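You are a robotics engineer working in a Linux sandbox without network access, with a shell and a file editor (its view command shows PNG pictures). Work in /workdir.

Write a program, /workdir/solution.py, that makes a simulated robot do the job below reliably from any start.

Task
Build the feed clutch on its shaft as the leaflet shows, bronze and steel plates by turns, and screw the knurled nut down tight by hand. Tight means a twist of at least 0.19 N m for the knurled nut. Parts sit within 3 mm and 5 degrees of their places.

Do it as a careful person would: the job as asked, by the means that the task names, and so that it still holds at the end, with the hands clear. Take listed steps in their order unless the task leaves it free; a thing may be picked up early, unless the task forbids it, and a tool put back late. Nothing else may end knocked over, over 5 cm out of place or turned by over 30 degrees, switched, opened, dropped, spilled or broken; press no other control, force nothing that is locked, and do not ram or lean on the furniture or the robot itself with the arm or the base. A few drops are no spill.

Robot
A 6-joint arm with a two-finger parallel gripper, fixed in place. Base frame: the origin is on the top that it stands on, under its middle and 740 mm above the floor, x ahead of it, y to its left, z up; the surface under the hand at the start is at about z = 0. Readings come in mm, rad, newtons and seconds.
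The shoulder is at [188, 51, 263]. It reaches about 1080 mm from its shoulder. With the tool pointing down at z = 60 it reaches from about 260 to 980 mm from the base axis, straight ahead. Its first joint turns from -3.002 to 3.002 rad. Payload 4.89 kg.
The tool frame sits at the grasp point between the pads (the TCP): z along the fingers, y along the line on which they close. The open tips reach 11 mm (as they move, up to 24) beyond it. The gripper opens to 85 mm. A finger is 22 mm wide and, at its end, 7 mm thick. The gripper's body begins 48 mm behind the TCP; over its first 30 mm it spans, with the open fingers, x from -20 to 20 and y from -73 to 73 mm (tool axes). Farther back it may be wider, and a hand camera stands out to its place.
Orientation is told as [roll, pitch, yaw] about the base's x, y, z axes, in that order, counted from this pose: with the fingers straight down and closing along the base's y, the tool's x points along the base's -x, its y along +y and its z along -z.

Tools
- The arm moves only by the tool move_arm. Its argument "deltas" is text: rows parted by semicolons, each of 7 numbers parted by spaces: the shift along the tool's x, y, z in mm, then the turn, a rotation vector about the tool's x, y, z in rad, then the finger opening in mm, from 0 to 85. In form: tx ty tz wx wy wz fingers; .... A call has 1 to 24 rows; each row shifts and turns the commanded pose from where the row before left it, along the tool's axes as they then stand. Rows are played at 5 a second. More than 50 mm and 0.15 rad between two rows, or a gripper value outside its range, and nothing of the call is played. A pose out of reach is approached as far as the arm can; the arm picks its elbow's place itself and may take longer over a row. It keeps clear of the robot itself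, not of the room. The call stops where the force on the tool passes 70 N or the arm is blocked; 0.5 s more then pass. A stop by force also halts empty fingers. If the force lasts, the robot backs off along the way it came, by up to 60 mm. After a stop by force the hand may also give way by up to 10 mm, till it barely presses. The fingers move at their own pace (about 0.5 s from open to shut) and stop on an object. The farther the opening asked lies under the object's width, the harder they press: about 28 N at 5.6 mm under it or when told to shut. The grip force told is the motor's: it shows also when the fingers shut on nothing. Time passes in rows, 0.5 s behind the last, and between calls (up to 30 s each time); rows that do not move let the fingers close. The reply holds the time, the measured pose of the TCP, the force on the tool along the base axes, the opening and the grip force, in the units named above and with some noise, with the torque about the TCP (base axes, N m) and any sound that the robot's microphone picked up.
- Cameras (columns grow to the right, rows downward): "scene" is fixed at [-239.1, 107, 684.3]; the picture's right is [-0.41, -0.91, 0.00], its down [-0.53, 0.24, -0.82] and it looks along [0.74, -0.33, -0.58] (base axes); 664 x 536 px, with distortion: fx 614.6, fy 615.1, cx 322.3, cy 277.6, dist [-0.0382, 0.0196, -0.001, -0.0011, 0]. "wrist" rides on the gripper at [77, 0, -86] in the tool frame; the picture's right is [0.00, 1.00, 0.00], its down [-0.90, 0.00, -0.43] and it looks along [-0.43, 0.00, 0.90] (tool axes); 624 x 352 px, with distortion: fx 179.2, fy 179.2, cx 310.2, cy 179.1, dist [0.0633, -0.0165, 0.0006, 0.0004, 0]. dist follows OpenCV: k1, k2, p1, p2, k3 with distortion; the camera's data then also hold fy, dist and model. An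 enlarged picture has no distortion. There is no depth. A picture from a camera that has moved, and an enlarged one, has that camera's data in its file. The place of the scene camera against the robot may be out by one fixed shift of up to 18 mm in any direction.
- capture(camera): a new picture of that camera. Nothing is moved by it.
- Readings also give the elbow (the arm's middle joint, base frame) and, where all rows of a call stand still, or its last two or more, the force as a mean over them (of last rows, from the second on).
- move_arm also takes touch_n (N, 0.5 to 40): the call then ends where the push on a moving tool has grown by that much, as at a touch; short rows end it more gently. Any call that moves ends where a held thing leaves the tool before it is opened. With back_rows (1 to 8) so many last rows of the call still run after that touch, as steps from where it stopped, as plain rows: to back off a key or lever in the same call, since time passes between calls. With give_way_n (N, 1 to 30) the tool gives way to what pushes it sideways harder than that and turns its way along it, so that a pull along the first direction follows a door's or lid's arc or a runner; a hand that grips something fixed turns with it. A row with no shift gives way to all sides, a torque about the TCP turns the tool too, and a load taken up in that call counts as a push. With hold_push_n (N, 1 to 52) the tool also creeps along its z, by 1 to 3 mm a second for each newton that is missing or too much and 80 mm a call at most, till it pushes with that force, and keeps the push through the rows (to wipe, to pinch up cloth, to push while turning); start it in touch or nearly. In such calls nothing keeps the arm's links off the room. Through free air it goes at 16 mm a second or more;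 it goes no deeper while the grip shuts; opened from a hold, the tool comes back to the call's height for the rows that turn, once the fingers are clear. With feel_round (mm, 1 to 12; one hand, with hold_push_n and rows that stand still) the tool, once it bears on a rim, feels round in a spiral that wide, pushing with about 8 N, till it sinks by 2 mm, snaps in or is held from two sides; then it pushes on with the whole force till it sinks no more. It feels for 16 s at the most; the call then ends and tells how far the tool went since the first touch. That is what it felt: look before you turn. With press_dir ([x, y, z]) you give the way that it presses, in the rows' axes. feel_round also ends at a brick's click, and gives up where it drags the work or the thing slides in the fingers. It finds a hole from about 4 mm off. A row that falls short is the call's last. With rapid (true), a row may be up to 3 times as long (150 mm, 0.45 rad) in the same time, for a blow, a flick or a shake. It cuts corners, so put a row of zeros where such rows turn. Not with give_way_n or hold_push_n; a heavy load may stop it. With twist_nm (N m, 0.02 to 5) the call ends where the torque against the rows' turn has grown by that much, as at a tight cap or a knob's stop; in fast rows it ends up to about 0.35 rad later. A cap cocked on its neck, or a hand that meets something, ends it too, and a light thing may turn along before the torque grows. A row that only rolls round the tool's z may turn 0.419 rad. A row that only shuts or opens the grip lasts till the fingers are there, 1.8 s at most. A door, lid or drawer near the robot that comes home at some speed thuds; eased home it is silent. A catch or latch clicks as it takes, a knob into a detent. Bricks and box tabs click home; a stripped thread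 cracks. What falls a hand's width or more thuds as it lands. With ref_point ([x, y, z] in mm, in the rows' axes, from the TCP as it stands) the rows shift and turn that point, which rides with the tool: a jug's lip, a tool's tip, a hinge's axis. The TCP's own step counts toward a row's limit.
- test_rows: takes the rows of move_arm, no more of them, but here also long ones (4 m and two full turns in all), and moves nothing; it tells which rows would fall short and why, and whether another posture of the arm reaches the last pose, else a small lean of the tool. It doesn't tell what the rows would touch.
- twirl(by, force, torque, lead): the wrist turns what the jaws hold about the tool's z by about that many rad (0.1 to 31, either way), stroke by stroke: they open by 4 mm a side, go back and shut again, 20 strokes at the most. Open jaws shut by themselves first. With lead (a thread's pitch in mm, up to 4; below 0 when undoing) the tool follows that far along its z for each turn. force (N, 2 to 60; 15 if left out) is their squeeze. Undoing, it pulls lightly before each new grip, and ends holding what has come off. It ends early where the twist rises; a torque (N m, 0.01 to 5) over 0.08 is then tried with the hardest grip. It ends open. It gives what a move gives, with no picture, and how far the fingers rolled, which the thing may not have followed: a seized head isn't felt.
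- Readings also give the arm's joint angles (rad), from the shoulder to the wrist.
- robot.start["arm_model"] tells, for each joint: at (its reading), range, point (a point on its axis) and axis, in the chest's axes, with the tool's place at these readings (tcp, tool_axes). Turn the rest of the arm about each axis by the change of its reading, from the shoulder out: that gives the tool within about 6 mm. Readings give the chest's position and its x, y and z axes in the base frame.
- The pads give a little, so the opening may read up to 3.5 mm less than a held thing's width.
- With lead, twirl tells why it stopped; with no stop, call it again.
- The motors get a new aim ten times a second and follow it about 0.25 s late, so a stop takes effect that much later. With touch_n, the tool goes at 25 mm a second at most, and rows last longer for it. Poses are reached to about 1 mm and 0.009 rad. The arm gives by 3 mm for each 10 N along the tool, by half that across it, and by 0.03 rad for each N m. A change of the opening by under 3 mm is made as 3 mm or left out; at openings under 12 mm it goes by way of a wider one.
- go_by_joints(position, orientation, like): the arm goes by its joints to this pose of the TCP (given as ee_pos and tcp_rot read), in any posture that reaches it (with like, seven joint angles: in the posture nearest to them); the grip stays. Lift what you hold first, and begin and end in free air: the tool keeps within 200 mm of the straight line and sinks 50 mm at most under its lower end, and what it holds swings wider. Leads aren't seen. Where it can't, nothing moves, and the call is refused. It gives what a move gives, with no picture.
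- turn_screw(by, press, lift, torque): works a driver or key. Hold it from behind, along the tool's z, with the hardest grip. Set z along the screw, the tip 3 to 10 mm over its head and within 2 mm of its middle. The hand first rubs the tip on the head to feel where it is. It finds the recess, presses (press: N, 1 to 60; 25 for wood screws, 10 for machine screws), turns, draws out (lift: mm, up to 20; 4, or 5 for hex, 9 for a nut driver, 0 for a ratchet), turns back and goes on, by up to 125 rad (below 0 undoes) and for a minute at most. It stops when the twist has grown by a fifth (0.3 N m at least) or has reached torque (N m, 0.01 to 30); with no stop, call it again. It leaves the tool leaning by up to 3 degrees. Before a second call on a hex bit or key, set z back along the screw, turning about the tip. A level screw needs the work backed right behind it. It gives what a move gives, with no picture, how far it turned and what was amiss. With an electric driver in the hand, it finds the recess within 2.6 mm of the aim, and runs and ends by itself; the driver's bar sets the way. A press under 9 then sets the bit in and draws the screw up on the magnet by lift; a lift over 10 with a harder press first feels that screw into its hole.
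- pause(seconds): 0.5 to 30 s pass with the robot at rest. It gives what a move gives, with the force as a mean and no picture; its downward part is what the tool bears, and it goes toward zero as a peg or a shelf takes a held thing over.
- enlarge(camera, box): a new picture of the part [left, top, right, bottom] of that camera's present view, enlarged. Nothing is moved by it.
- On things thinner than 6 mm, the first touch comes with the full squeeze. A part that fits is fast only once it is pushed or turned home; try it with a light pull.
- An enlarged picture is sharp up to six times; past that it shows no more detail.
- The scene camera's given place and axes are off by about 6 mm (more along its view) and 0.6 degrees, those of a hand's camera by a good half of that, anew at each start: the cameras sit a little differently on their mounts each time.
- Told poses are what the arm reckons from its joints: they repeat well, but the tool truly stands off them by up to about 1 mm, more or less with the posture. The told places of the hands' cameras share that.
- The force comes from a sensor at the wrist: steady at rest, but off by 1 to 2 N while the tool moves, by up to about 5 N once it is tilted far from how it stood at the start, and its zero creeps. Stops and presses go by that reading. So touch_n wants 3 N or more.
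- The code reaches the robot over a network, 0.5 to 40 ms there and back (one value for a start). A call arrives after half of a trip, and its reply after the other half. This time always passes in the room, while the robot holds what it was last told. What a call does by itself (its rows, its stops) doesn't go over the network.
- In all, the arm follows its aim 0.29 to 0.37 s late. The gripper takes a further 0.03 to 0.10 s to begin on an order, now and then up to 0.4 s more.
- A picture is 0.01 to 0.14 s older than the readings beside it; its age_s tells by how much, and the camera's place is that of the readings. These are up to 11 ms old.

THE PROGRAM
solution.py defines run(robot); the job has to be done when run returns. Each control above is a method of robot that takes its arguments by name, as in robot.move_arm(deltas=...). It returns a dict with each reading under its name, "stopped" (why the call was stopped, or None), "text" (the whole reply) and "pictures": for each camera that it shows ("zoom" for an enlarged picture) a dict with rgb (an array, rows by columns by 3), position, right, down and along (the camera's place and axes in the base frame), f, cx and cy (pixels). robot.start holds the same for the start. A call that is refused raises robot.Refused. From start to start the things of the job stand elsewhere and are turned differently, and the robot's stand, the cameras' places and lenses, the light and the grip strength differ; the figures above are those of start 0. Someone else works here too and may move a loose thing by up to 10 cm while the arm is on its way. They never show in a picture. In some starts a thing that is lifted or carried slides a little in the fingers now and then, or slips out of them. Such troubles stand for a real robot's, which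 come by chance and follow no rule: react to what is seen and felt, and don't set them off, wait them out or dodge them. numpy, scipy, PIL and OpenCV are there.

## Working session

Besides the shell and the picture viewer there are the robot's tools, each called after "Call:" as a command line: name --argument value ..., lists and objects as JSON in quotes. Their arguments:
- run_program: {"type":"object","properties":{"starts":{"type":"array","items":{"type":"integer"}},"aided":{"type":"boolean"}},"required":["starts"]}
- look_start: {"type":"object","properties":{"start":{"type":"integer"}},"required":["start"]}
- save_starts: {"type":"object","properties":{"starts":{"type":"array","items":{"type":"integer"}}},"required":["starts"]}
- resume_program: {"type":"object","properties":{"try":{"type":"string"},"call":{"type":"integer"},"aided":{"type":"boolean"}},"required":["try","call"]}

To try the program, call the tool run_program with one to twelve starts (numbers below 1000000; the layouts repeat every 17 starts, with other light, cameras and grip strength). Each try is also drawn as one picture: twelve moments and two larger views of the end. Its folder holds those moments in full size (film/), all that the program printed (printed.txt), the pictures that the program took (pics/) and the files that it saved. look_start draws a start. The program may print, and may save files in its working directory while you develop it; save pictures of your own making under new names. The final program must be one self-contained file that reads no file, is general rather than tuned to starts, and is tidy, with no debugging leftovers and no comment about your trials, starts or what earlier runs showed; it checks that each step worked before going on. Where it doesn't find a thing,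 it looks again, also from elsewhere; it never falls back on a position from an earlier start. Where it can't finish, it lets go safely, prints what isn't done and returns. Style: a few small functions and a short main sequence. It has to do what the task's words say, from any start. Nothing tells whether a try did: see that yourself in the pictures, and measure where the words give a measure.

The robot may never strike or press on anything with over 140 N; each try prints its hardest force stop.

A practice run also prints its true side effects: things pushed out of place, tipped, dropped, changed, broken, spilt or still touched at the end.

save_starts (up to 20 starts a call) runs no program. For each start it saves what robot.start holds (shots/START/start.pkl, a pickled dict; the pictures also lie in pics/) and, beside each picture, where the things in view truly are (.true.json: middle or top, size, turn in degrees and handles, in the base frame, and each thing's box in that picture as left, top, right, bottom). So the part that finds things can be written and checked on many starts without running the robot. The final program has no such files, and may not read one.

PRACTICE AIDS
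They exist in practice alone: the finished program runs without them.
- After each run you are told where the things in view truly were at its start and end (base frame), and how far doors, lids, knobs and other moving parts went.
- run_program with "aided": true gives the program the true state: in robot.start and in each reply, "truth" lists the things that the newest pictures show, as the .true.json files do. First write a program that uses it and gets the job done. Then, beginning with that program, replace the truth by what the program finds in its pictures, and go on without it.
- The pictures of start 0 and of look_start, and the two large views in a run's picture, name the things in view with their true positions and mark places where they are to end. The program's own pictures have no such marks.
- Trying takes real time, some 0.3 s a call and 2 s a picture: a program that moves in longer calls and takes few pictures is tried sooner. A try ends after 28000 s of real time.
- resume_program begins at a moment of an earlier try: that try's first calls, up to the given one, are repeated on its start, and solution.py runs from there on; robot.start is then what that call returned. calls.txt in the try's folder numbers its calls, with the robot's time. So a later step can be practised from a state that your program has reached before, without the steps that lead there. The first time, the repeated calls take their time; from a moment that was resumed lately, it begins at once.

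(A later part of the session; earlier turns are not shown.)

View /workdir/my/a.png

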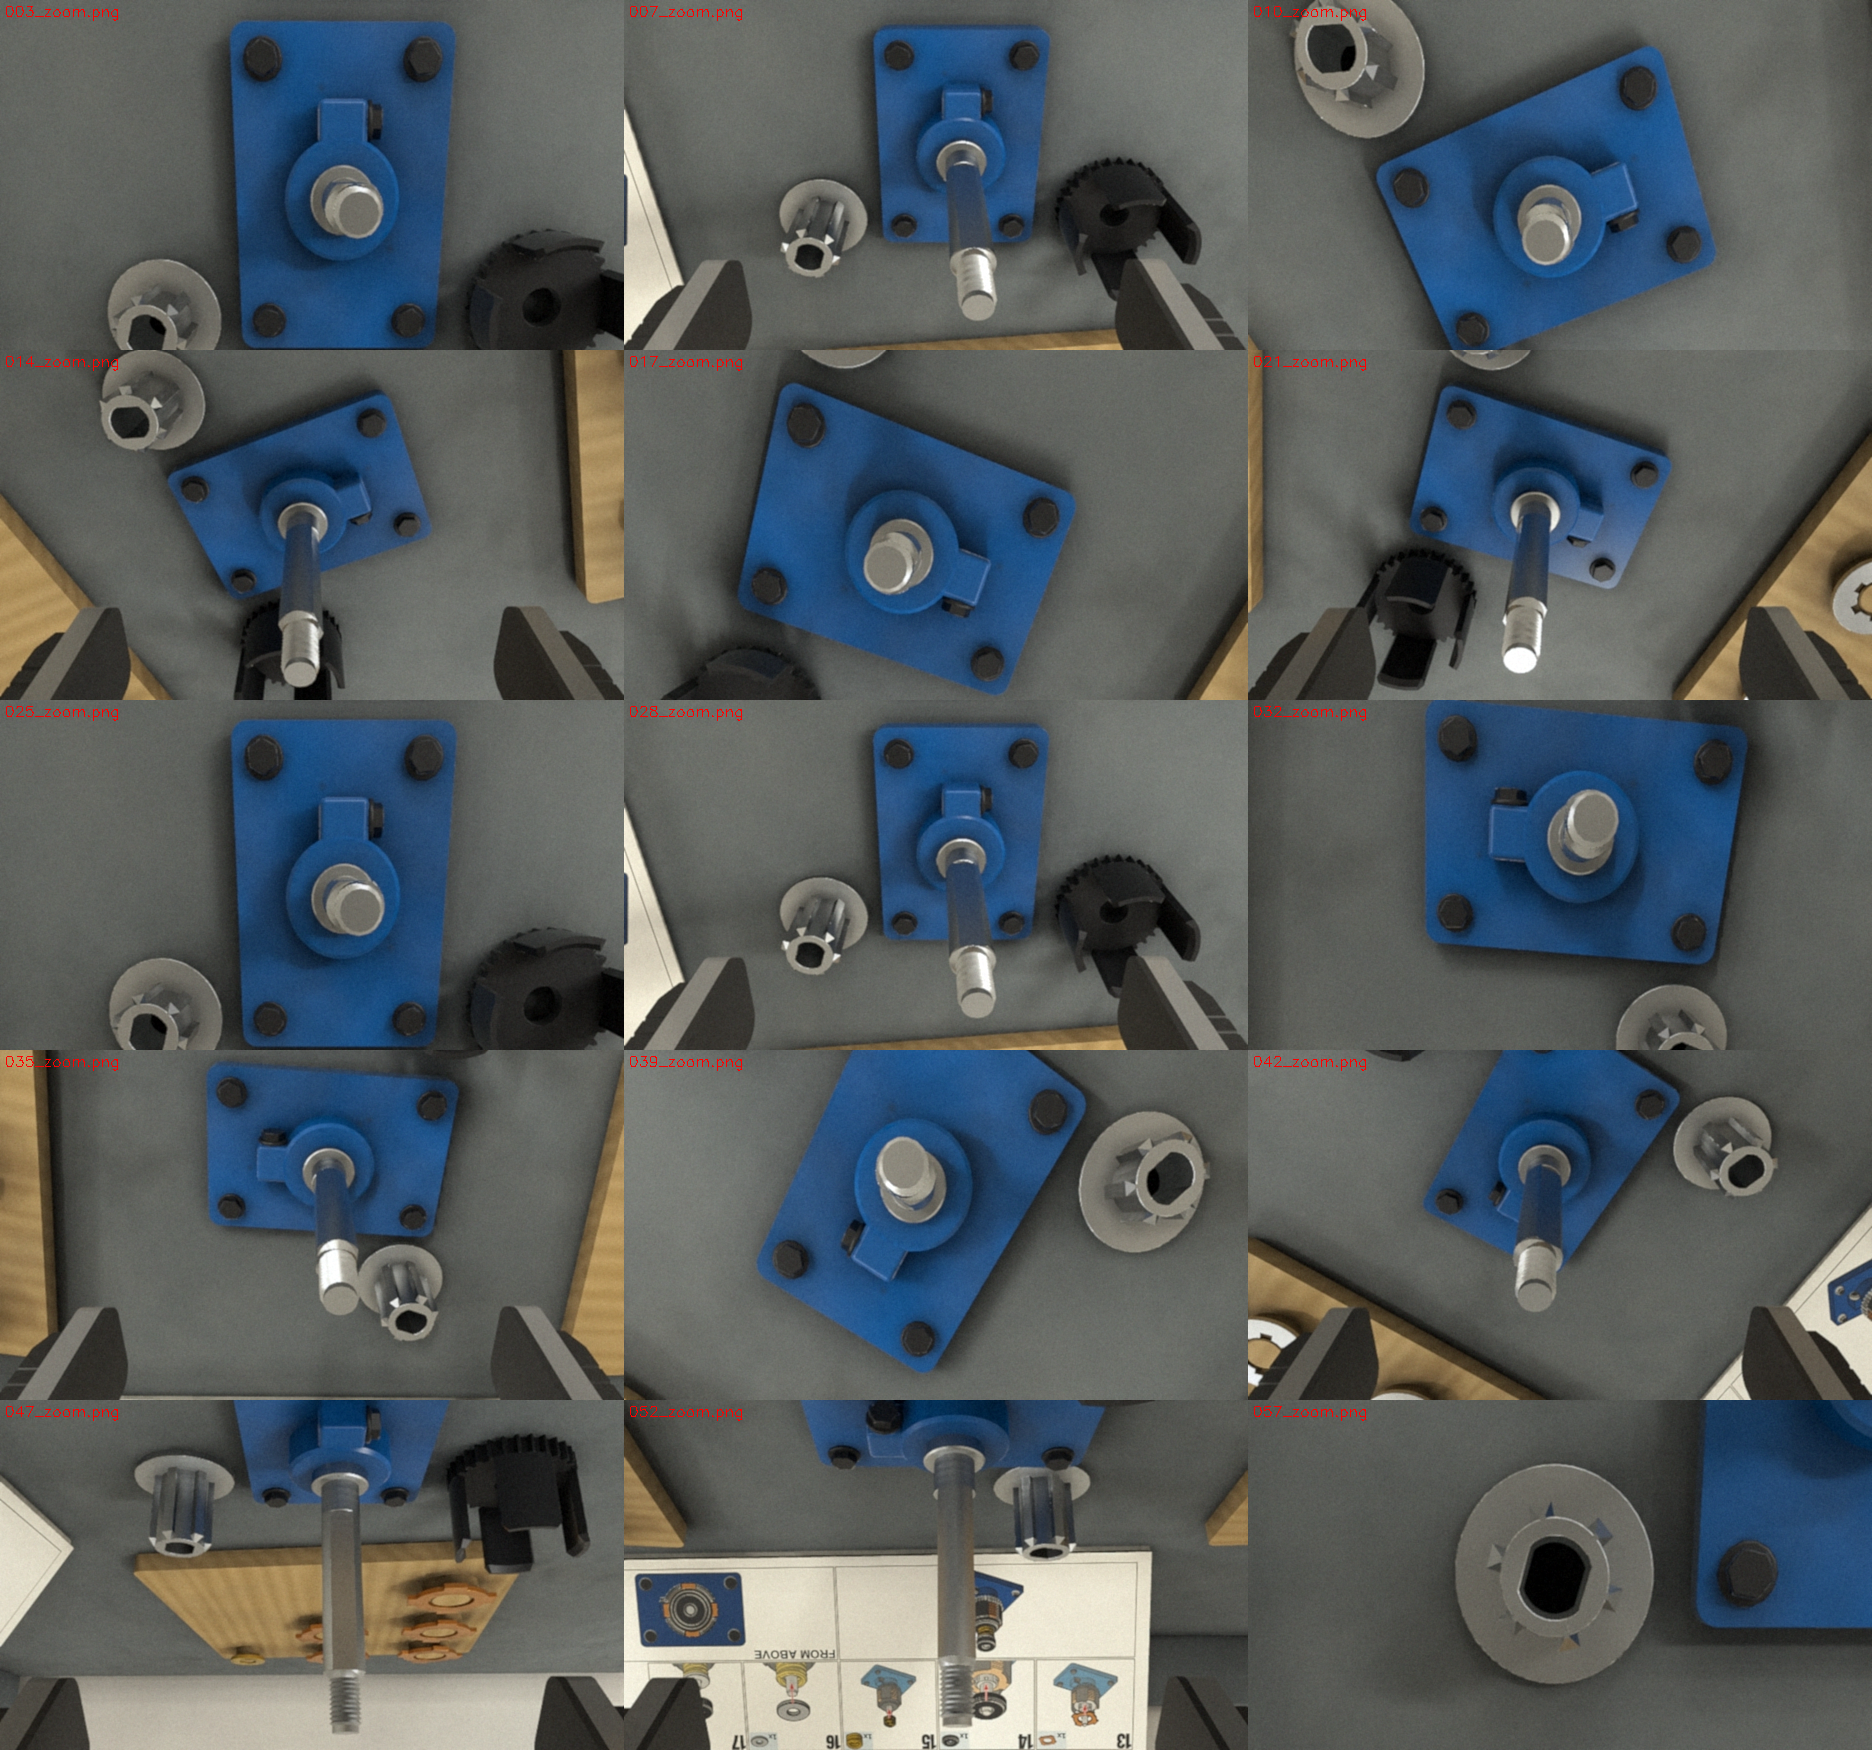

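View /workdir/my/b.png

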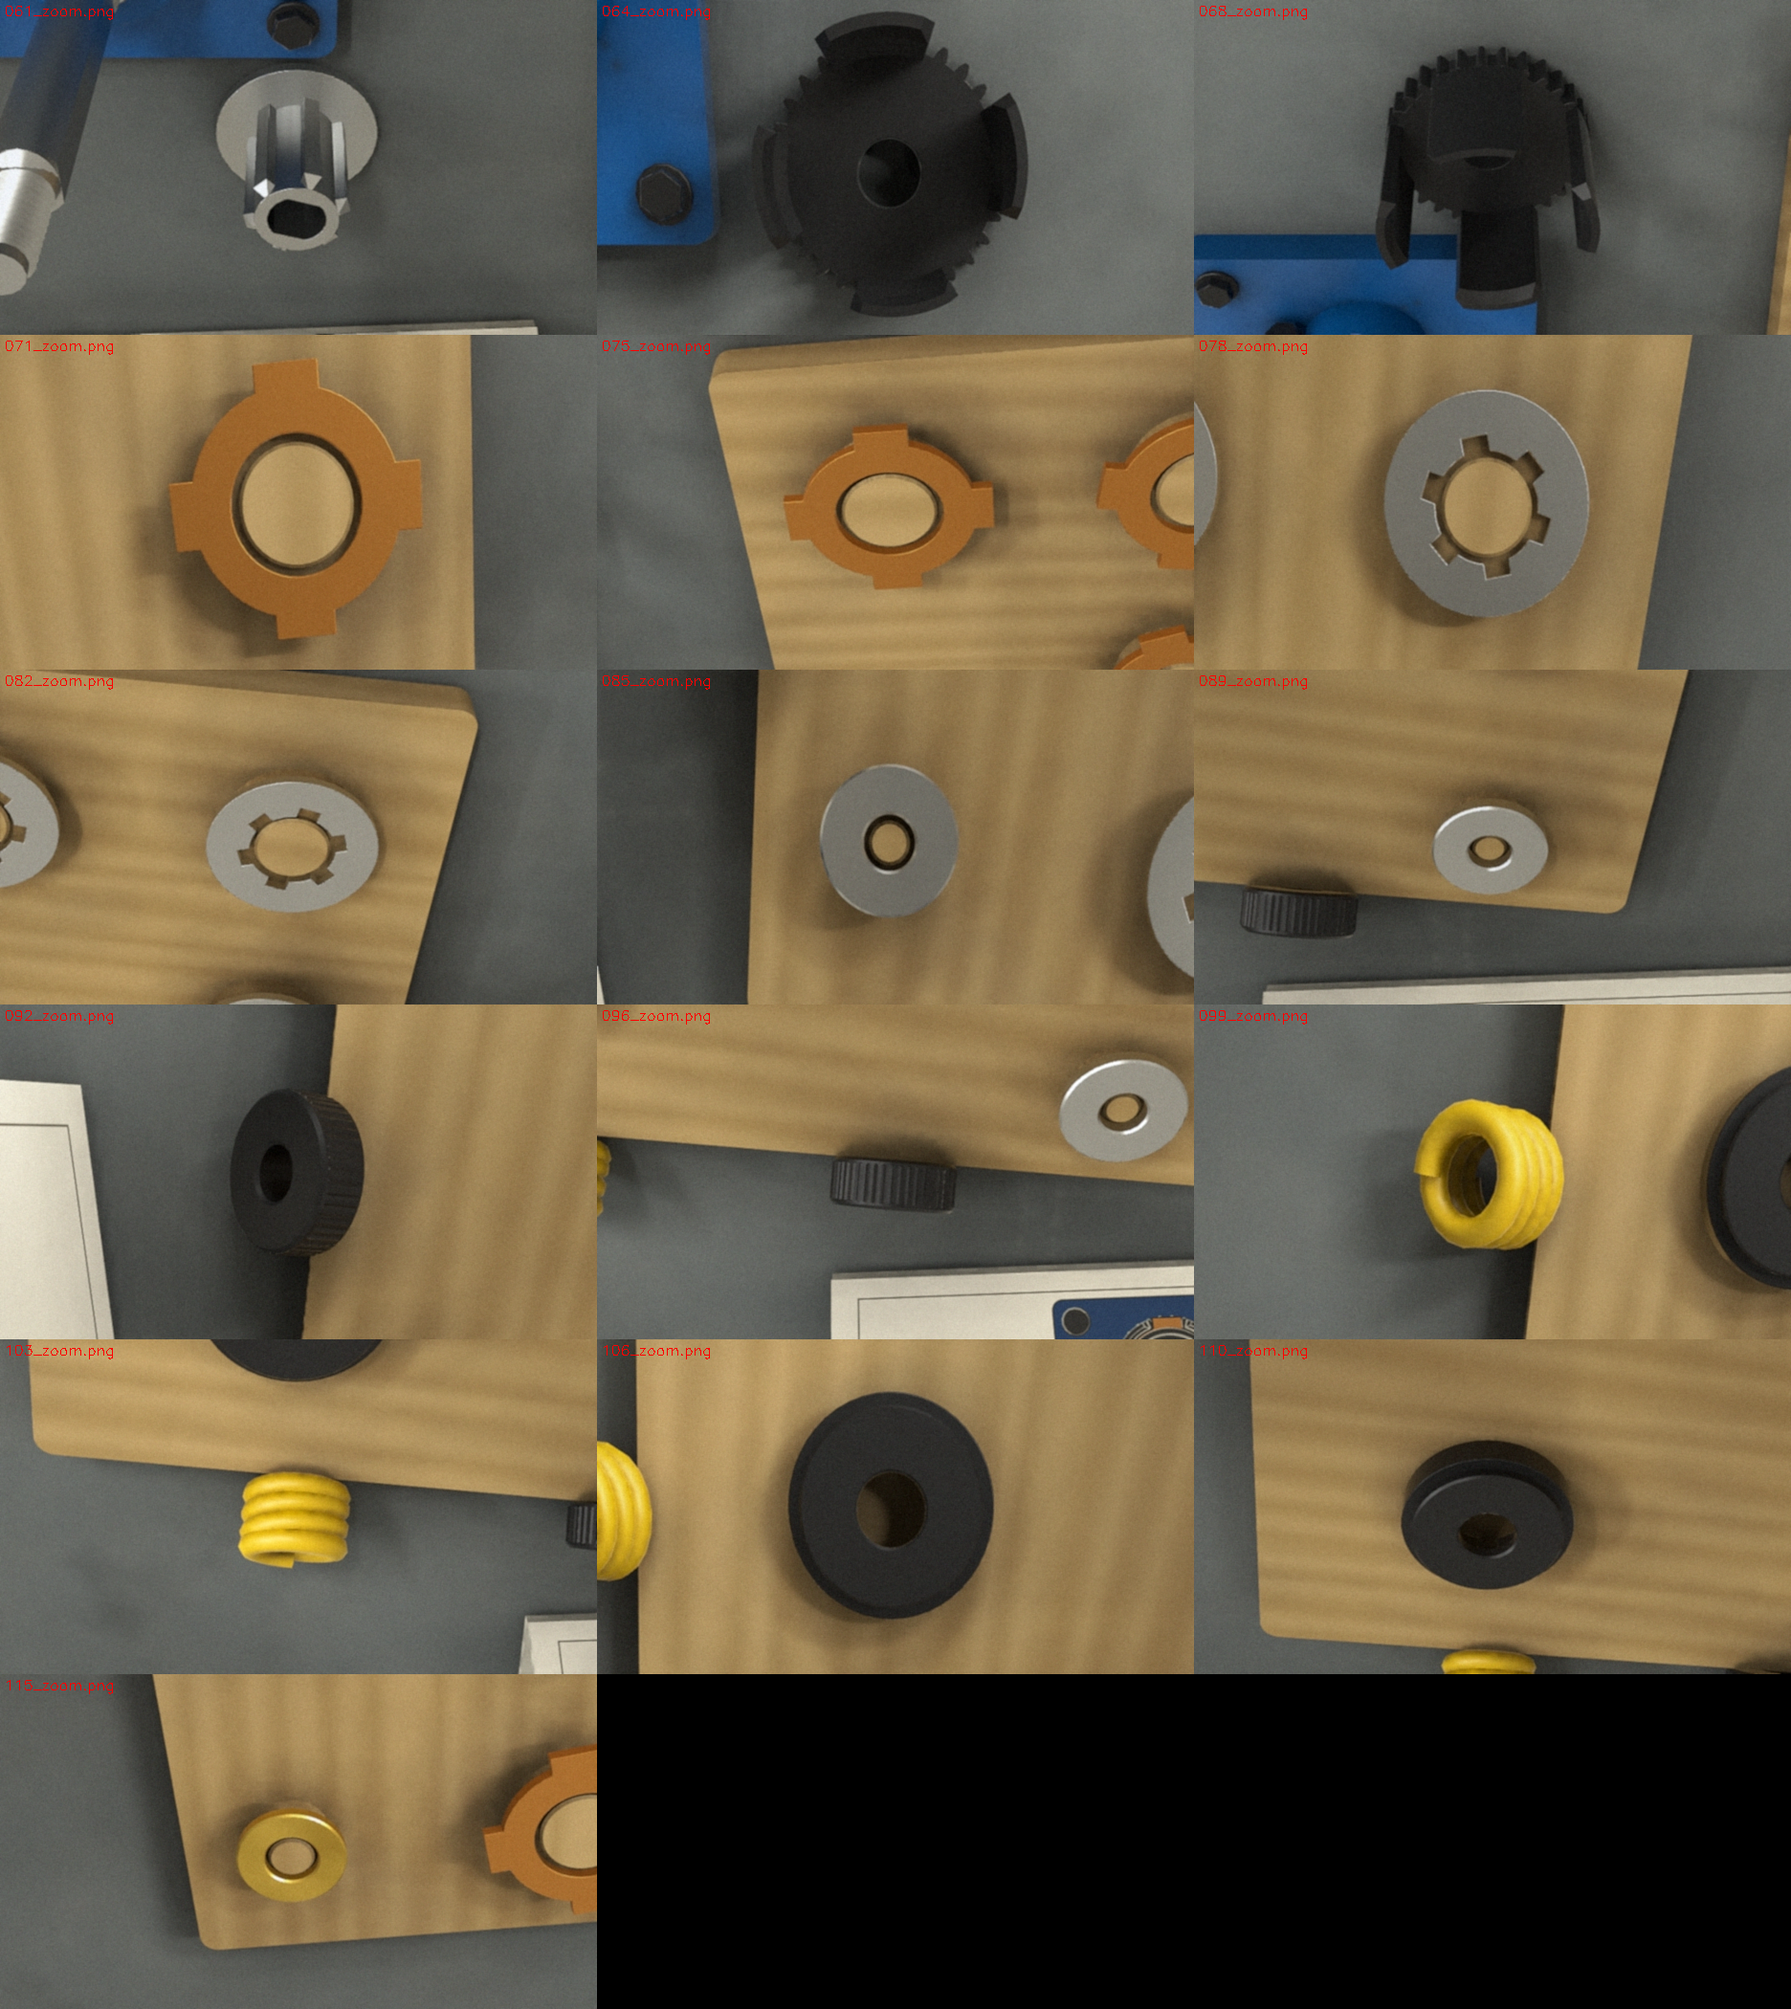

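```bash
cd /workdir; cat > dev.py <<'E'
import numpy as np, cv2, pickle
from scipy.spatial.transform import Rotation as Rot
from scipy.optimize import least_squares
def pose(p,w):
    T=np.eye(4); T[:3,:3]=Rot.from_rotvec(w).as_matrix(); T[:3,3]=p; return T
def camT(pic):
    T=np.eye(4); T[:3,:3]=Rot.from_matrix(np.stack([pic['right'],pic['down'],pic['along']],1)).as_matrix(); T[:3,3]=pic['position']; return T
def proj(pic,P,fix=np.eye(4)):
    T=camT(pic)@fix
    d=(np.atleast_2d(P)-T[:3,3])@T[:3,:3]
    x,y=d[:,0]/d[:,2],d[:,1]/d[:,2]
    if 'dist' in pic:
        k1,k2,p1,p2,k3=pic['dist']; r2=x*x+y*y; s=1+k1*r2+k2*r2*r2
        x,y=x*s+2*p1*x*y+p2*(r2+2*x*x),y*s+p1*(r2+2*y*y)+2*p2*x*y
    return np.stack([pic['cx']+pic['f']*x,pic['cy']+pic.get('fy',pic['f'])*y],1)
def plane(pic,o,ex,ey,half,k,fix=np.eye(4),grid=5,gain=1):
    hx,hy=(half,half) if np.isscalar(half) else half
    a,b=np.meshgrid(np.arange(-hx*k,hx*k+1)/k,np.arange(hy*k,-hy*k-1,-1)/k)
    P=np.array(o)+a.reshape(-1,1)*ex+b.reshape(-1,1)*ey
    u=proj(pic,P,fix).astype(np.float32).reshape(*a.shape,2)
    im=cv2.remap(np.ascontiguousarray(pic['rgb'][:,:,::-1]),u[...,0],u[...,1],cv2.INTER_CUBIC)
    im=np.clip(im*float(gain),0,255).astype(np.uint8)
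    if grid:
        for x in range(-(hx//grid)*grid,hx+1,grid):
            for y in range(-(hy//grid)*grid,hy+1,grid):
                cv2.circle(im,(int((x+hx)*k),int((hy-y)*k)),2 if x==0 or y==0 else 1,(0,0,255) if x%(2*grid)==0 and y%(2*grid)==0 else (0,255,0),-1)
    return im
def backproj(pic,uv,z,fix=np.eye(4)):
    T=camT(pic)@fix
    K=np.array([[pic['f'],0,pic['cx']],[0,pic.get('fy',pic['f']),pic['cy']],[0,0,1]])
    n=cv2.undistortPoints(np.array(uv,float).reshape(-1,1,2),K,np.array(pic.get('dist',np.zeros(5)),float)).reshape(-1,2)
    d=np.c_[n,np.ones(len(n))]@T[:3,:3].T
    return T[:3,3]+d*((z-T[2,3])/d[:,2])[:,None]
E
cat > t1.py <<'E'
from dev import *
S=pickle.load(open('runs/005_start12/shots.pkl','rb'))
base=[s[2] for s in S if s[0]=='base']
# bolt centroids -> bundle
obs=[]
x0=np.array([565,-282,0.03,42,28,17])
def bolts(x):
    c,s=np.cos(x[2]),np.sin(x[2])
    return np.array([[x[0]+c*a*x[3]-s*b*x[4],x[1]+s*a*x[3]+c*b*x[4],x[5]] for a in(1,-1) for b in (1,-1)])
for i,p in enumerate(base):
    g=p['rgb'].astype(float); m=((g[...,2]<55)&(g[...,2]-g[...,0]<14)).astype(np.uint8)
    m=cv2.morphologyEx(m,cv2.MORPH_CLOSE,np.ones((3,3)));m=cv2.morphologyEx(m,cv2.MORPH_OPEN,np.ones((5,5)))
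    n,l,st,ce=cv2.connectedComponentsWithStats(m)
    for j,u in enumerate(proj(p,bolts(x0))):
        k=np.argmin(np.linalg.norm(ce-u,axis=1))
        if np.linalg.norm(ce[k]-u)<25 and 300<st[k,4]<1700 and st[k,1]>0 and st[k,1]+st[k,3]<349: obs.append((i,j,ce[k]))
def res(x):
    F=pose(x[6:9],x[9:12]);B=bolts(x)
    return np.concatenate([proj(base[i],B[j],F)[0]-u for i,j,u in obs])
r=least_squares(res,np.r_[x0,np.zeros(6)],loss='soft_l1');print(len(obs),r.x.round(4),np.median(np.abs(r.fun)))
F=pose(r.x[6:9],r.x[9:12]); np.save('my/F.npy',F)
c,s=np.cos(r.x[2]),np.sin(r.x[2]); ex=np.array([c,s,0]);ey=np.array([-s,c,0]);ez=np.array([0,0,1.])
o=np.r_[r.x[:2],0]
side=[s[2] for s in S if s[0]=='shaftside']
a=plane(side[0],o+[0,0,80],-ey,ez,(25,65),7,F);b=plane(side[1],o+[0,0,80],-ex,ez,(25,65),7,F)
c=plane(base[0],o+[0,0,12],ey,-ex,(45,65),7,F); d=plane(base[0],o+[0,0,30],ey,-ex,(30,65),7,F)
cv2.imwrite('my/a.png',np.hstack([a,b,c,d]))
E
python3 t1.py
```

```text
26 [ 5.692398e+02 -2.754620e+02  3.000000e-04  4.788210e+01  2.992010e+01
 -6.819600e+00 -3.176000e-01 -9.680500e+00  2.167550e+01  5.000000e-03
  8.200000e-03  1.300000e-03] 0.1873305321480636
```

View /workdir/my/a.png

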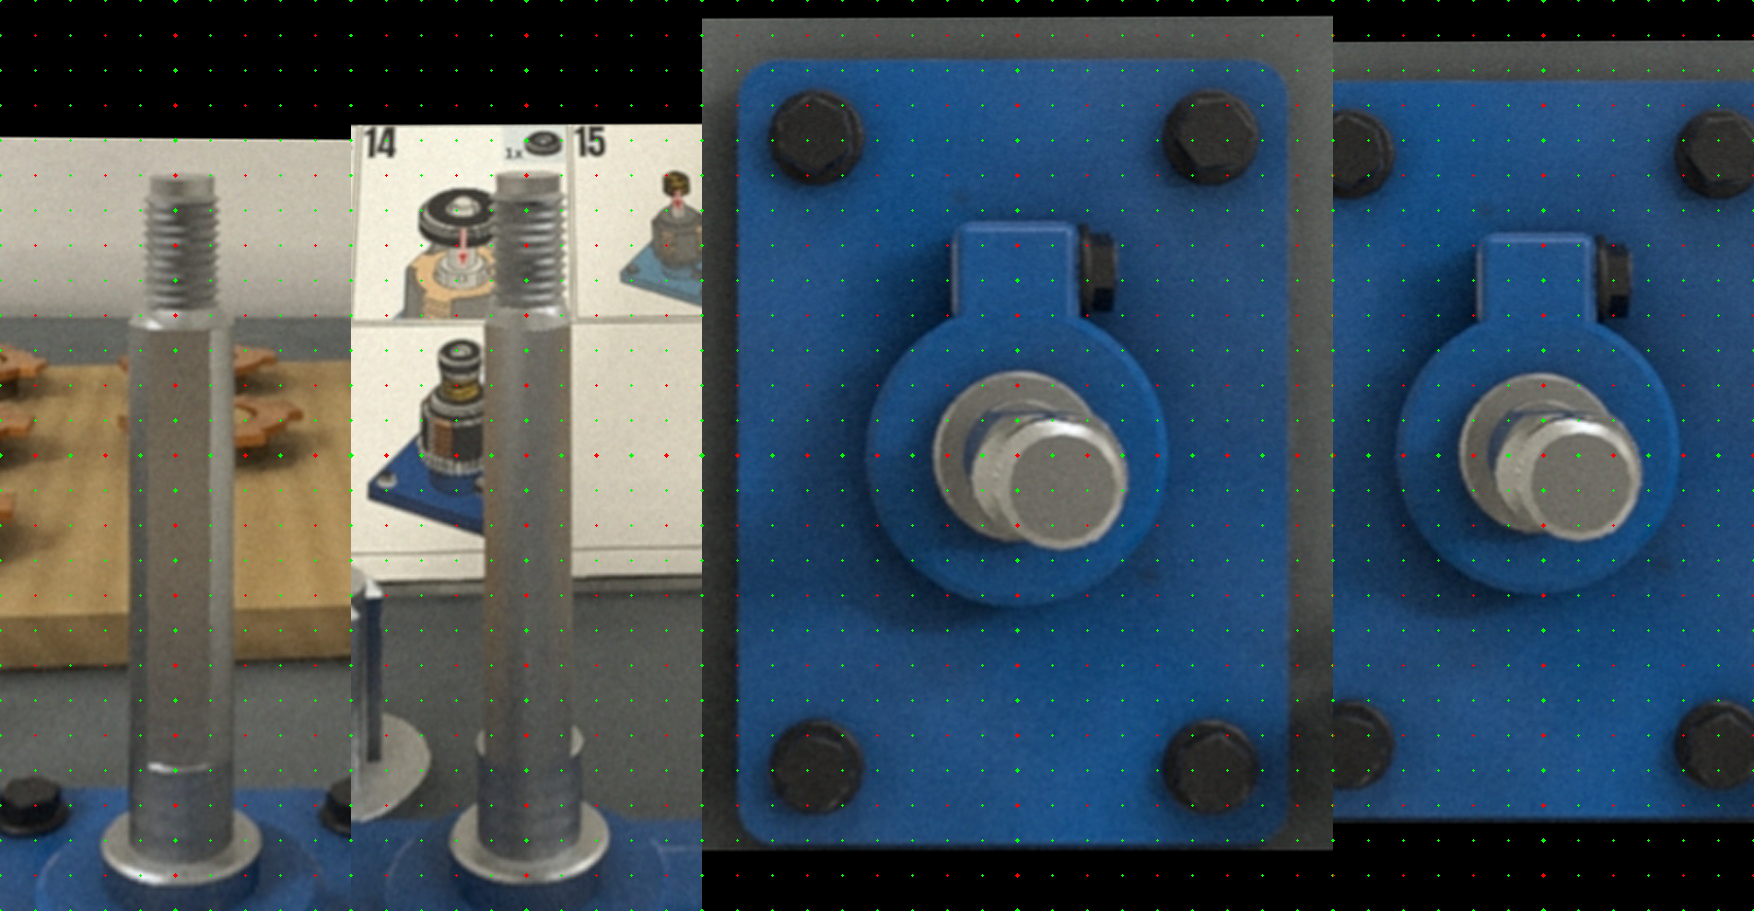

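```bash
cd /workdir; cat > t2.py <<'E'
exec(open('t1.py').read().split('def res')[0])
V={}
for s in S: V.setdefault(s[0],[]).append(s[2])
# steel plate outline points
pts=[]
for p in V['steel']:
    g=p['rgb'].astype(float); m=(g[...,0]-g[...,2]<0.22*g[...,0]).astype(np.uint8)
    n,l=cv2.connectedComponents(cv2.morphologyEx(m,cv2.MORPH_OPEN,np.ones((3,3))))
    u=proj(p,[387+20,-196,27])[0].astype(int); m=(l==l[u[1],u[0]]).astype(np.uint8)
    c=max(cv2.findContours(m,cv2.RETR_EXTERNAL,cv2.CHAIN_APPROX_NONE)[0],key=len)[::5,0].astype(float); pts.append(c)
def res(x):
    F=pose(x[6:9],x[9:12]);B=bolts(x)
    o=[proj(base[i],B[j],F)[0]-u for i,j,u in obs]
    for p,c in zip(V['steel'],pts):
        o.append((np.linalg.norm(backproj(p,c,26.8,F)[:,:2]-x[12:14],axis=1)-24.95)*2)
    return np.concatenate(o)
r=least_squares(res,np.r_[x0,np.zeros(6),387,-196],loss='soft_l1');np.set_printoptions(suppress=True);print(len(obs),r.x.round(4),np.median(np.abs(r.fun)))
F=pose(r.x[6:9],r.x[9:12]); np.save('my/F.npy',F)
c,s=np.cos(r.x[2]),np.sin(r.x[2]); ex=np.array([c,s,0]);ey=np.array([-s,c,0]);ez=np.array([0,0,1.])
o=np.r_[r.x[:2],0]
side=V['shaftside']
a=plane(side[0],o+[0,0,80],-ey,ez,(20,65),7,F);b=plane(side[1],o+[0,0,80],-ex,ez,(20,65),7,F)
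c=plane(base[0],o+[0,0,10],ey,-ex,(45,65),7,F); d=plane(base[0],o+[0,0,28],ey,-ex,(30,65),7,F)
cv2.imwrite('my/a.png',np.hstack([a,b,c,d]))
def top(n,P,yaw,h=34,k=9,i=0,gain=1):
    c,s=np.cos(np.radians(yaw)),np.sin(np.radians(yaw))
    return plane(V[n][i],P,np.array([c,s,0]),np.array([-s,c,0]),h,k,F,gain=gain)
ims=[top('hub',[619,-352,42],-108,17,18),top('drum',[613,-187,47],-38,gain=2.5),top('bronze',[756,-190,27.5],-175),top('steel',[387,-196,27],-169),top('drum',[613,-187,10],-38,gain=2.5),top('press',[208,-329,27],0,gain=1.5)]
cv2.imwrite('my/b.png',np.vstack([np.hstack(ims[:3]),np.hstack(ims[3:])]))
E
python3 t2.py
```

```text
26 [ 569.2952 -275.5654    0.0002   48.0072   29.9527   14.1482   -1.0186
   -1.3621    1.9333    0.0021    0.0097    0.0018  386.2582 -196.1857] 0.20557247661058398
```

View /workdir/my/a.png

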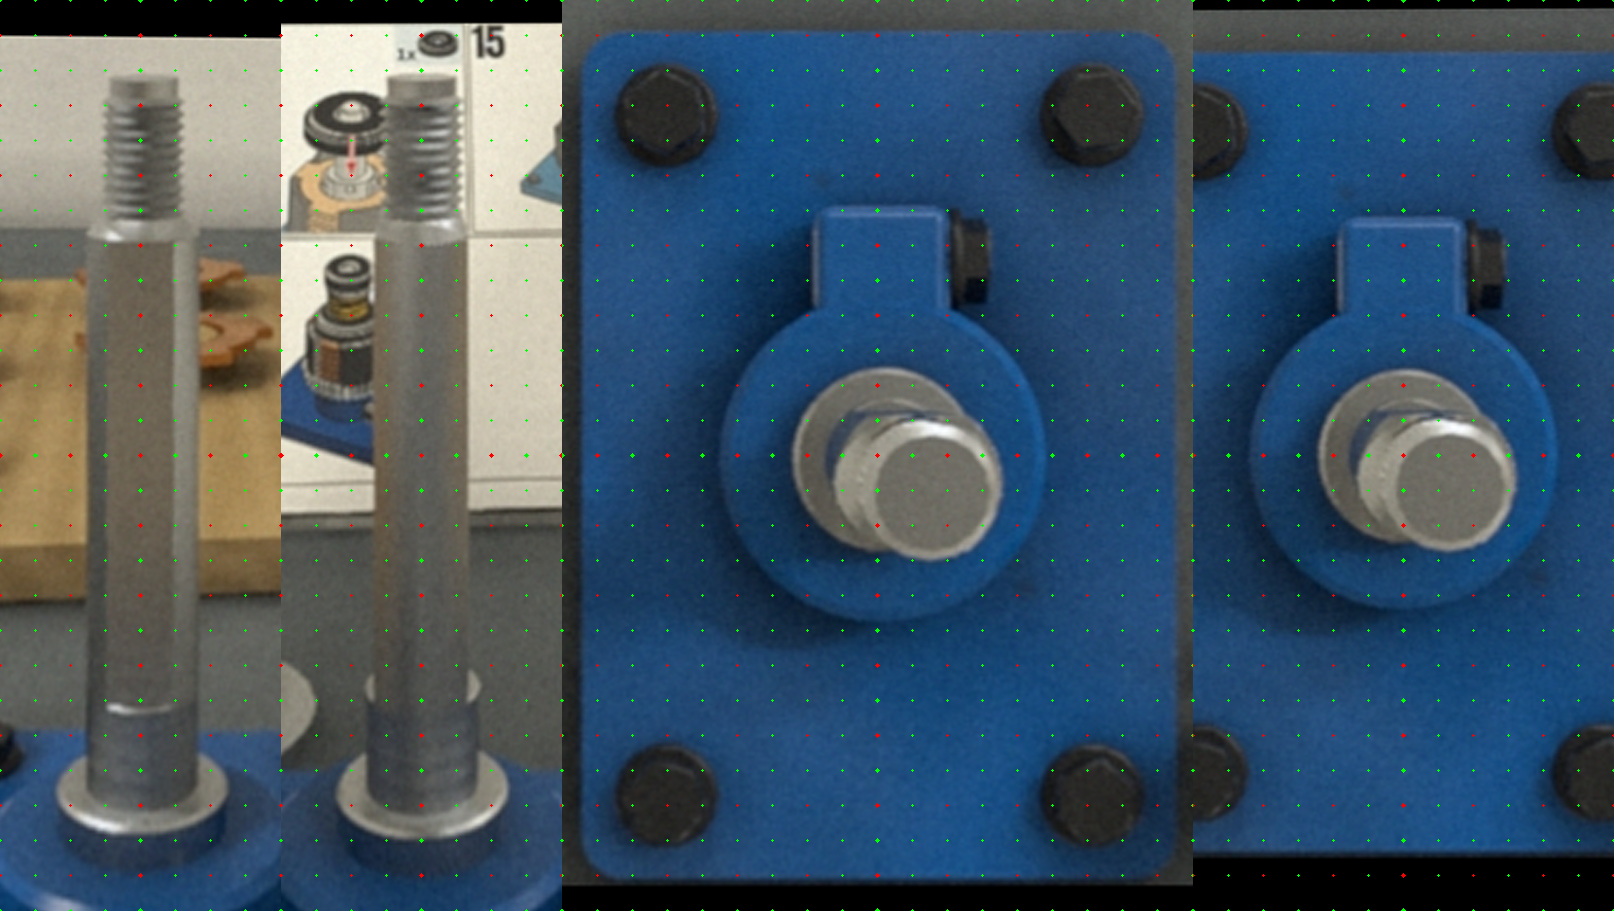

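View /workdir/my/b.png

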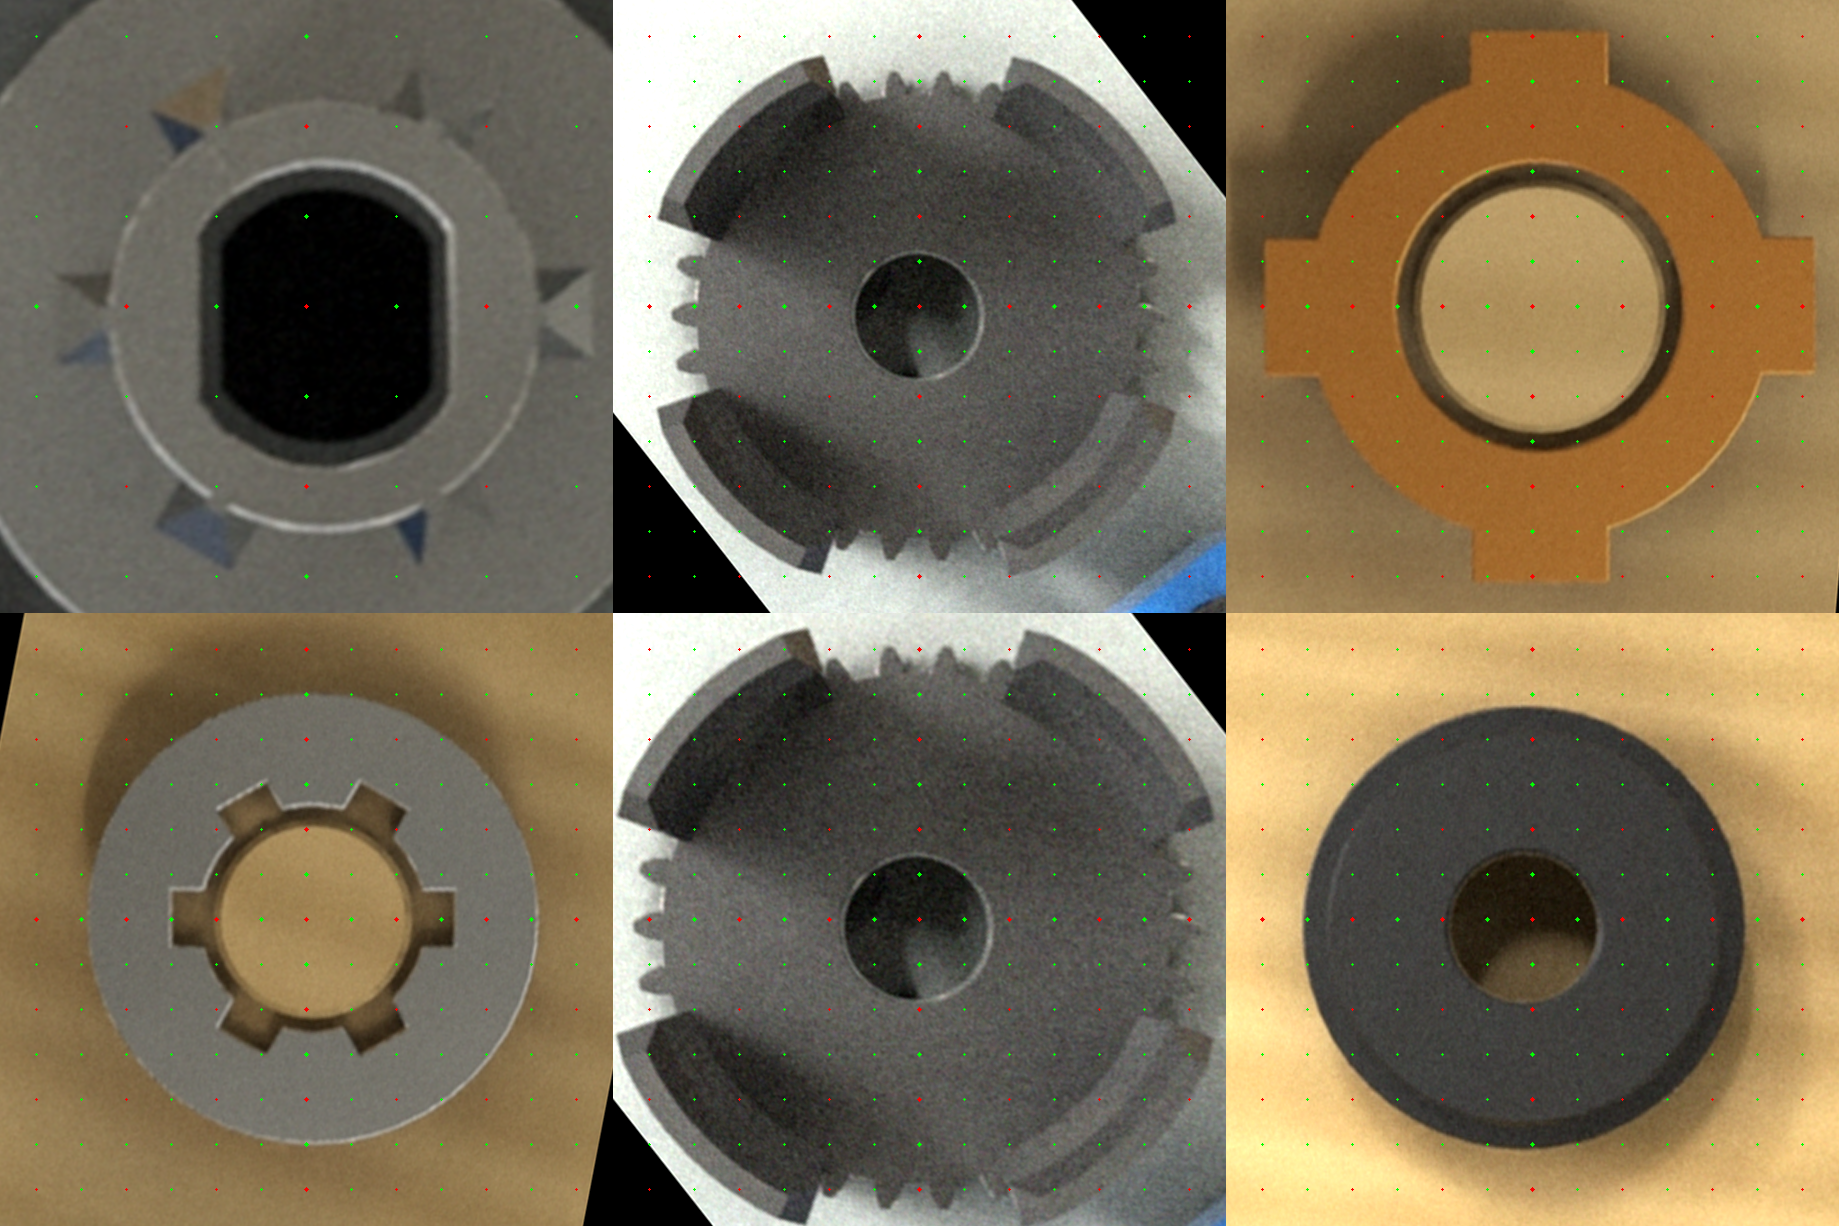

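```bash
cd /workdir; cat > t3.py <<'E'
from dev import *
S=pickle.load(open('runs/005_start12/shots.pkl','rb'));F=np.load('my/F.npy')
V={}
for s in S: V.setdefault(s[0],[]).append(s[2])
ex,ey,ez=np.eye(3)
side=V['shaftside']
a=plane(side[0],[619,-352,25],-ey,ez,(33,33),8,F);b=plane(side[0],[613,-187,25],-ey,ez,(33,33),8,F,gain=2.5)
c=plane(V['hub'][1],[619,-352,25],-ex,ez,(33,33),8,F)
top=np.hstack([a,b,c])
ims=[]
for i in (4,5,13,14):
    s=pickle.load(open(f'shots/{i}/start.pkl','rb'))
    ims.append(plane(s['pictures']['scene' if i!=4 else 'wrist'],[100,-100,100],ex,ey,(198,260),1,grid=50,gain=1.5))
bot=np.hstack(ims)
W=max(top.shape[1],bot.shape[1]);pad=lambda i:np.pad(i,((0,0),(0,W-i.shape[1]),(0,0)))
cv2.imwrite('my/a.png',np.vstack([pad(top),pad(bot)]))
# triangulate stand corners and leaflet corners
def tri(obs):
    A=[];b=[]
    for pic,uv in obs:
        o=np.array(pic['position']);d=backproj(pic,uv,0)[0]-o;d/=np.linalg.norm(d);M=np.eye(3)-np.outer(d,d);A.append(M);b.append(M@o)
    x=np.linalg.lstsq(np.vstack(A),np.concatenate(b),rcond=None)[0];return x.round(),round(np.abs(np.vstack(A)@x-np.concatenate(b)).max(),1)
P=lambda i,c:pickle.load(open(f'shots/{i}/start.pkl','rb'))['pictures'][c]
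print('stand5',tri([(P(5,'scene'),(1826-1328,836-536)),(P(5,'wrist'),(1724-1248,487-352))]))
print('stand14',tri([(P(14,'scene'),(1845-1328,282)),(P(14,'wrist'),(1749-1248,450-352))]))
print('stand13',tri([(P(13,'scene'),(1164-664,280)),(P(13,'wrist'),(1089-624,431-352))]))
print('leaf1 top',tri([(P(4,'scene'),(1224-664,675-536)),(P(4,'wrist'),(712-624,484-352))]),'bot',backproj(P(4,'scene'),[(1123-664,849-536),(971-664,717-536)],0).round())
print('leaf14 top',tri([(P(14,'scene'),(1785-1328,37)),(P(14,'wrist'),(1426-1248,526-352))]),'bot',backproj(P(14,'scene'),[(1780-1328,168),(1589-1328,194)],0).round())
print('leaf12 bot',backproj(P(12,'scene'),[(437,152),(245,192)],0).round())
print('board12',backproj(P(12,'scene'),[(103,237),(238,207),(267,326),(123,362),(386,179),(517,170),(539,289),(398,298)],14).round())
E
python3 t3.py
```

```text
stand5 (array([ 158., -229.,  113.]), np.float64(14.2))
stand14 (array([ 146., -213.,  112.]), np.float64(1.5))
stand13 (array([ 157., -206.,   95.]), np.float64(9.1))
leaf1 top (array([ 320., -608.,  272.]), np.float64(4.3)) bot [[ 328. -488.    0.]
 [ 751. -477.    0.]]
leaf14 top (array([ 212., -658.,  278.]), np.float64(1.2)) bot [[ 197. -517.    0.]
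 [ 621. -506.    0.]]
leaf12 bot [[ 286. -455.    0.]
 [ 704. -431.    0.]]
board12 [[1000. -375.   14.]
 [ 722. -393.   14.]
 [ 699. -137.   14.]
 [ 977. -114.   14.]
 [ 410. -404.   14.]
 [ 133. -377.   14.]
 [ 162. -118.   14.]
 [ 440. -148.   14.]]
```

View /workdir/my/a.png

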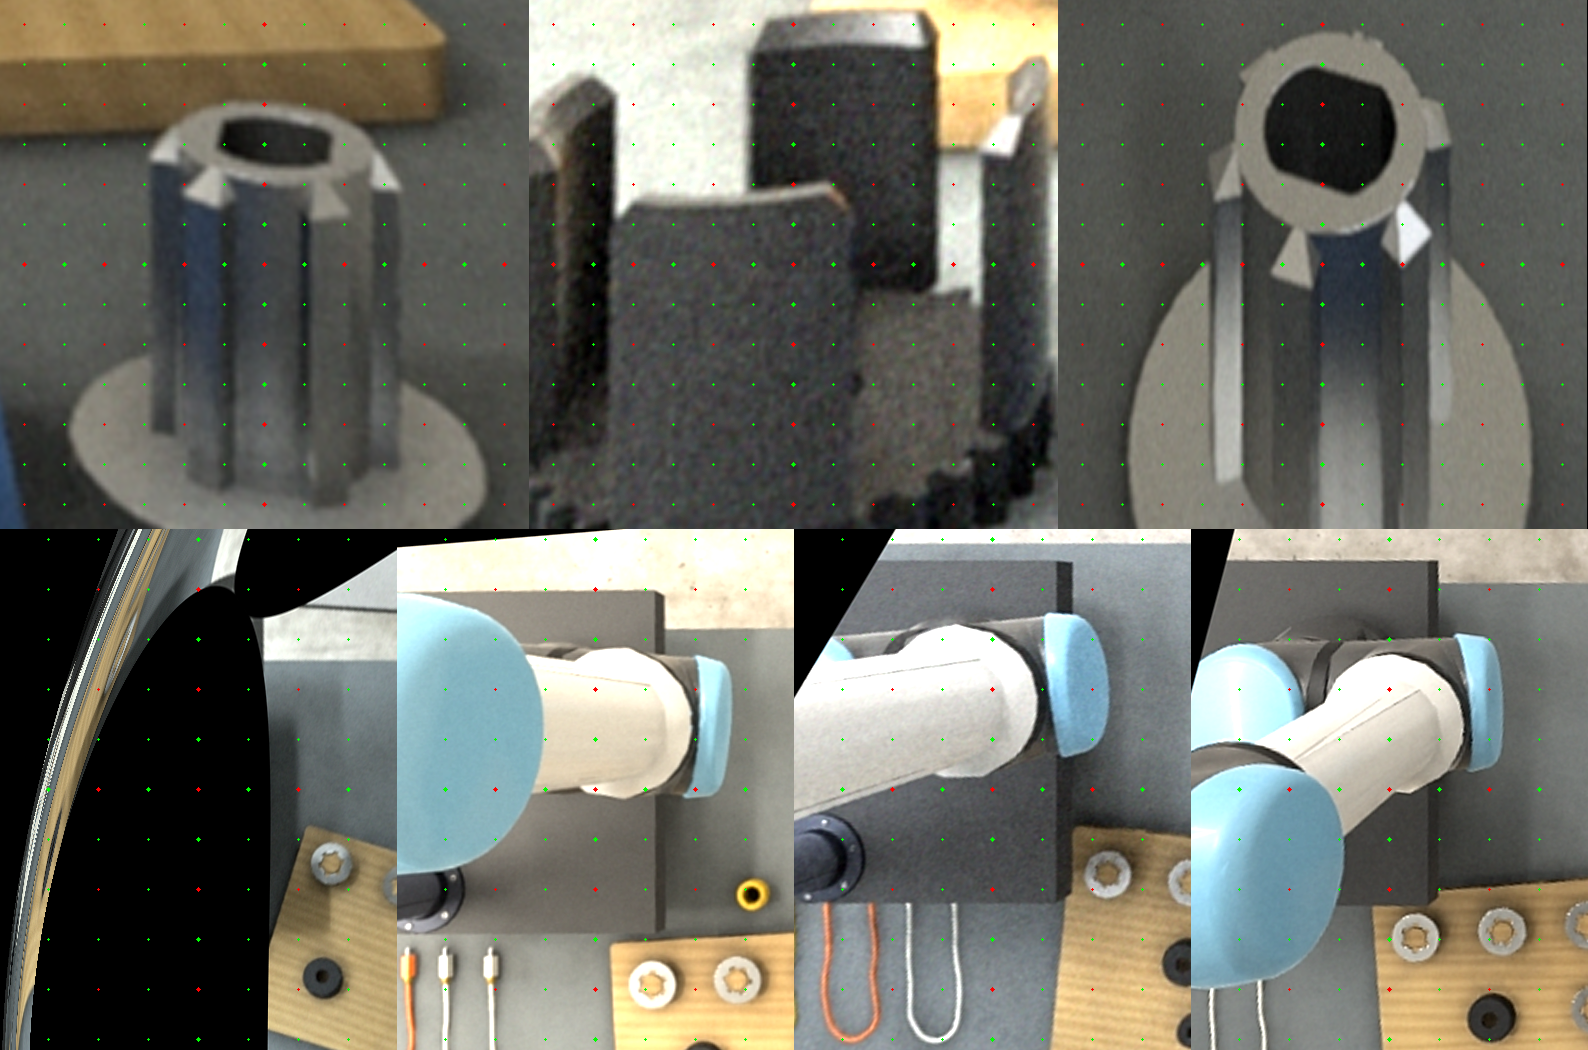

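```bash
cd /workdir; cat > t4.py <<'E'
from dev import *
ex,ey,ez=np.eye(3)
L=lambda i:pickle.load(open(f'shots/{i}/start.pkl','rb'))
s=L(15);a=plane(s['pictures']['scene'],np.array(s['ee_pos'])+[0,0,60],ex,ez,(130,100),3,grid=10,gain=1.8)
s=L(0);b=plane(s['pictures']['scene'],np.array(s['ee_pos'])+[0,0,60],-ey,ez,(130,100),3,grid=10,gain=1.8)
top=np.hstack([a,b])
ims=[]
for i in (0,4,5,13,14,10):
    s=L(i);ims.append(plane(s['pictures']['wrist'],[150,-200,100],ex,ey,(60,100),2,grid=10,gain=1.5))
bot=np.hstack(ims)
W=max(top.shape[1],bot.shape[1]);pad=lambda i:np.pad(i,((0,0),(0,W-i.shape[1]),(0,0)))
cv2.imwrite('my/a.png',np.vstack([pad(top),pad(bot)]))
s=L(15);print(backproj(s['pictures']['scene'],[(1446-1328,935-536),(1588-1328,838-536)],100).round())
E
python3 t4.py
```

```text
[[ 170. -222.  100.]
 [ 183.   94.  100.]]
```

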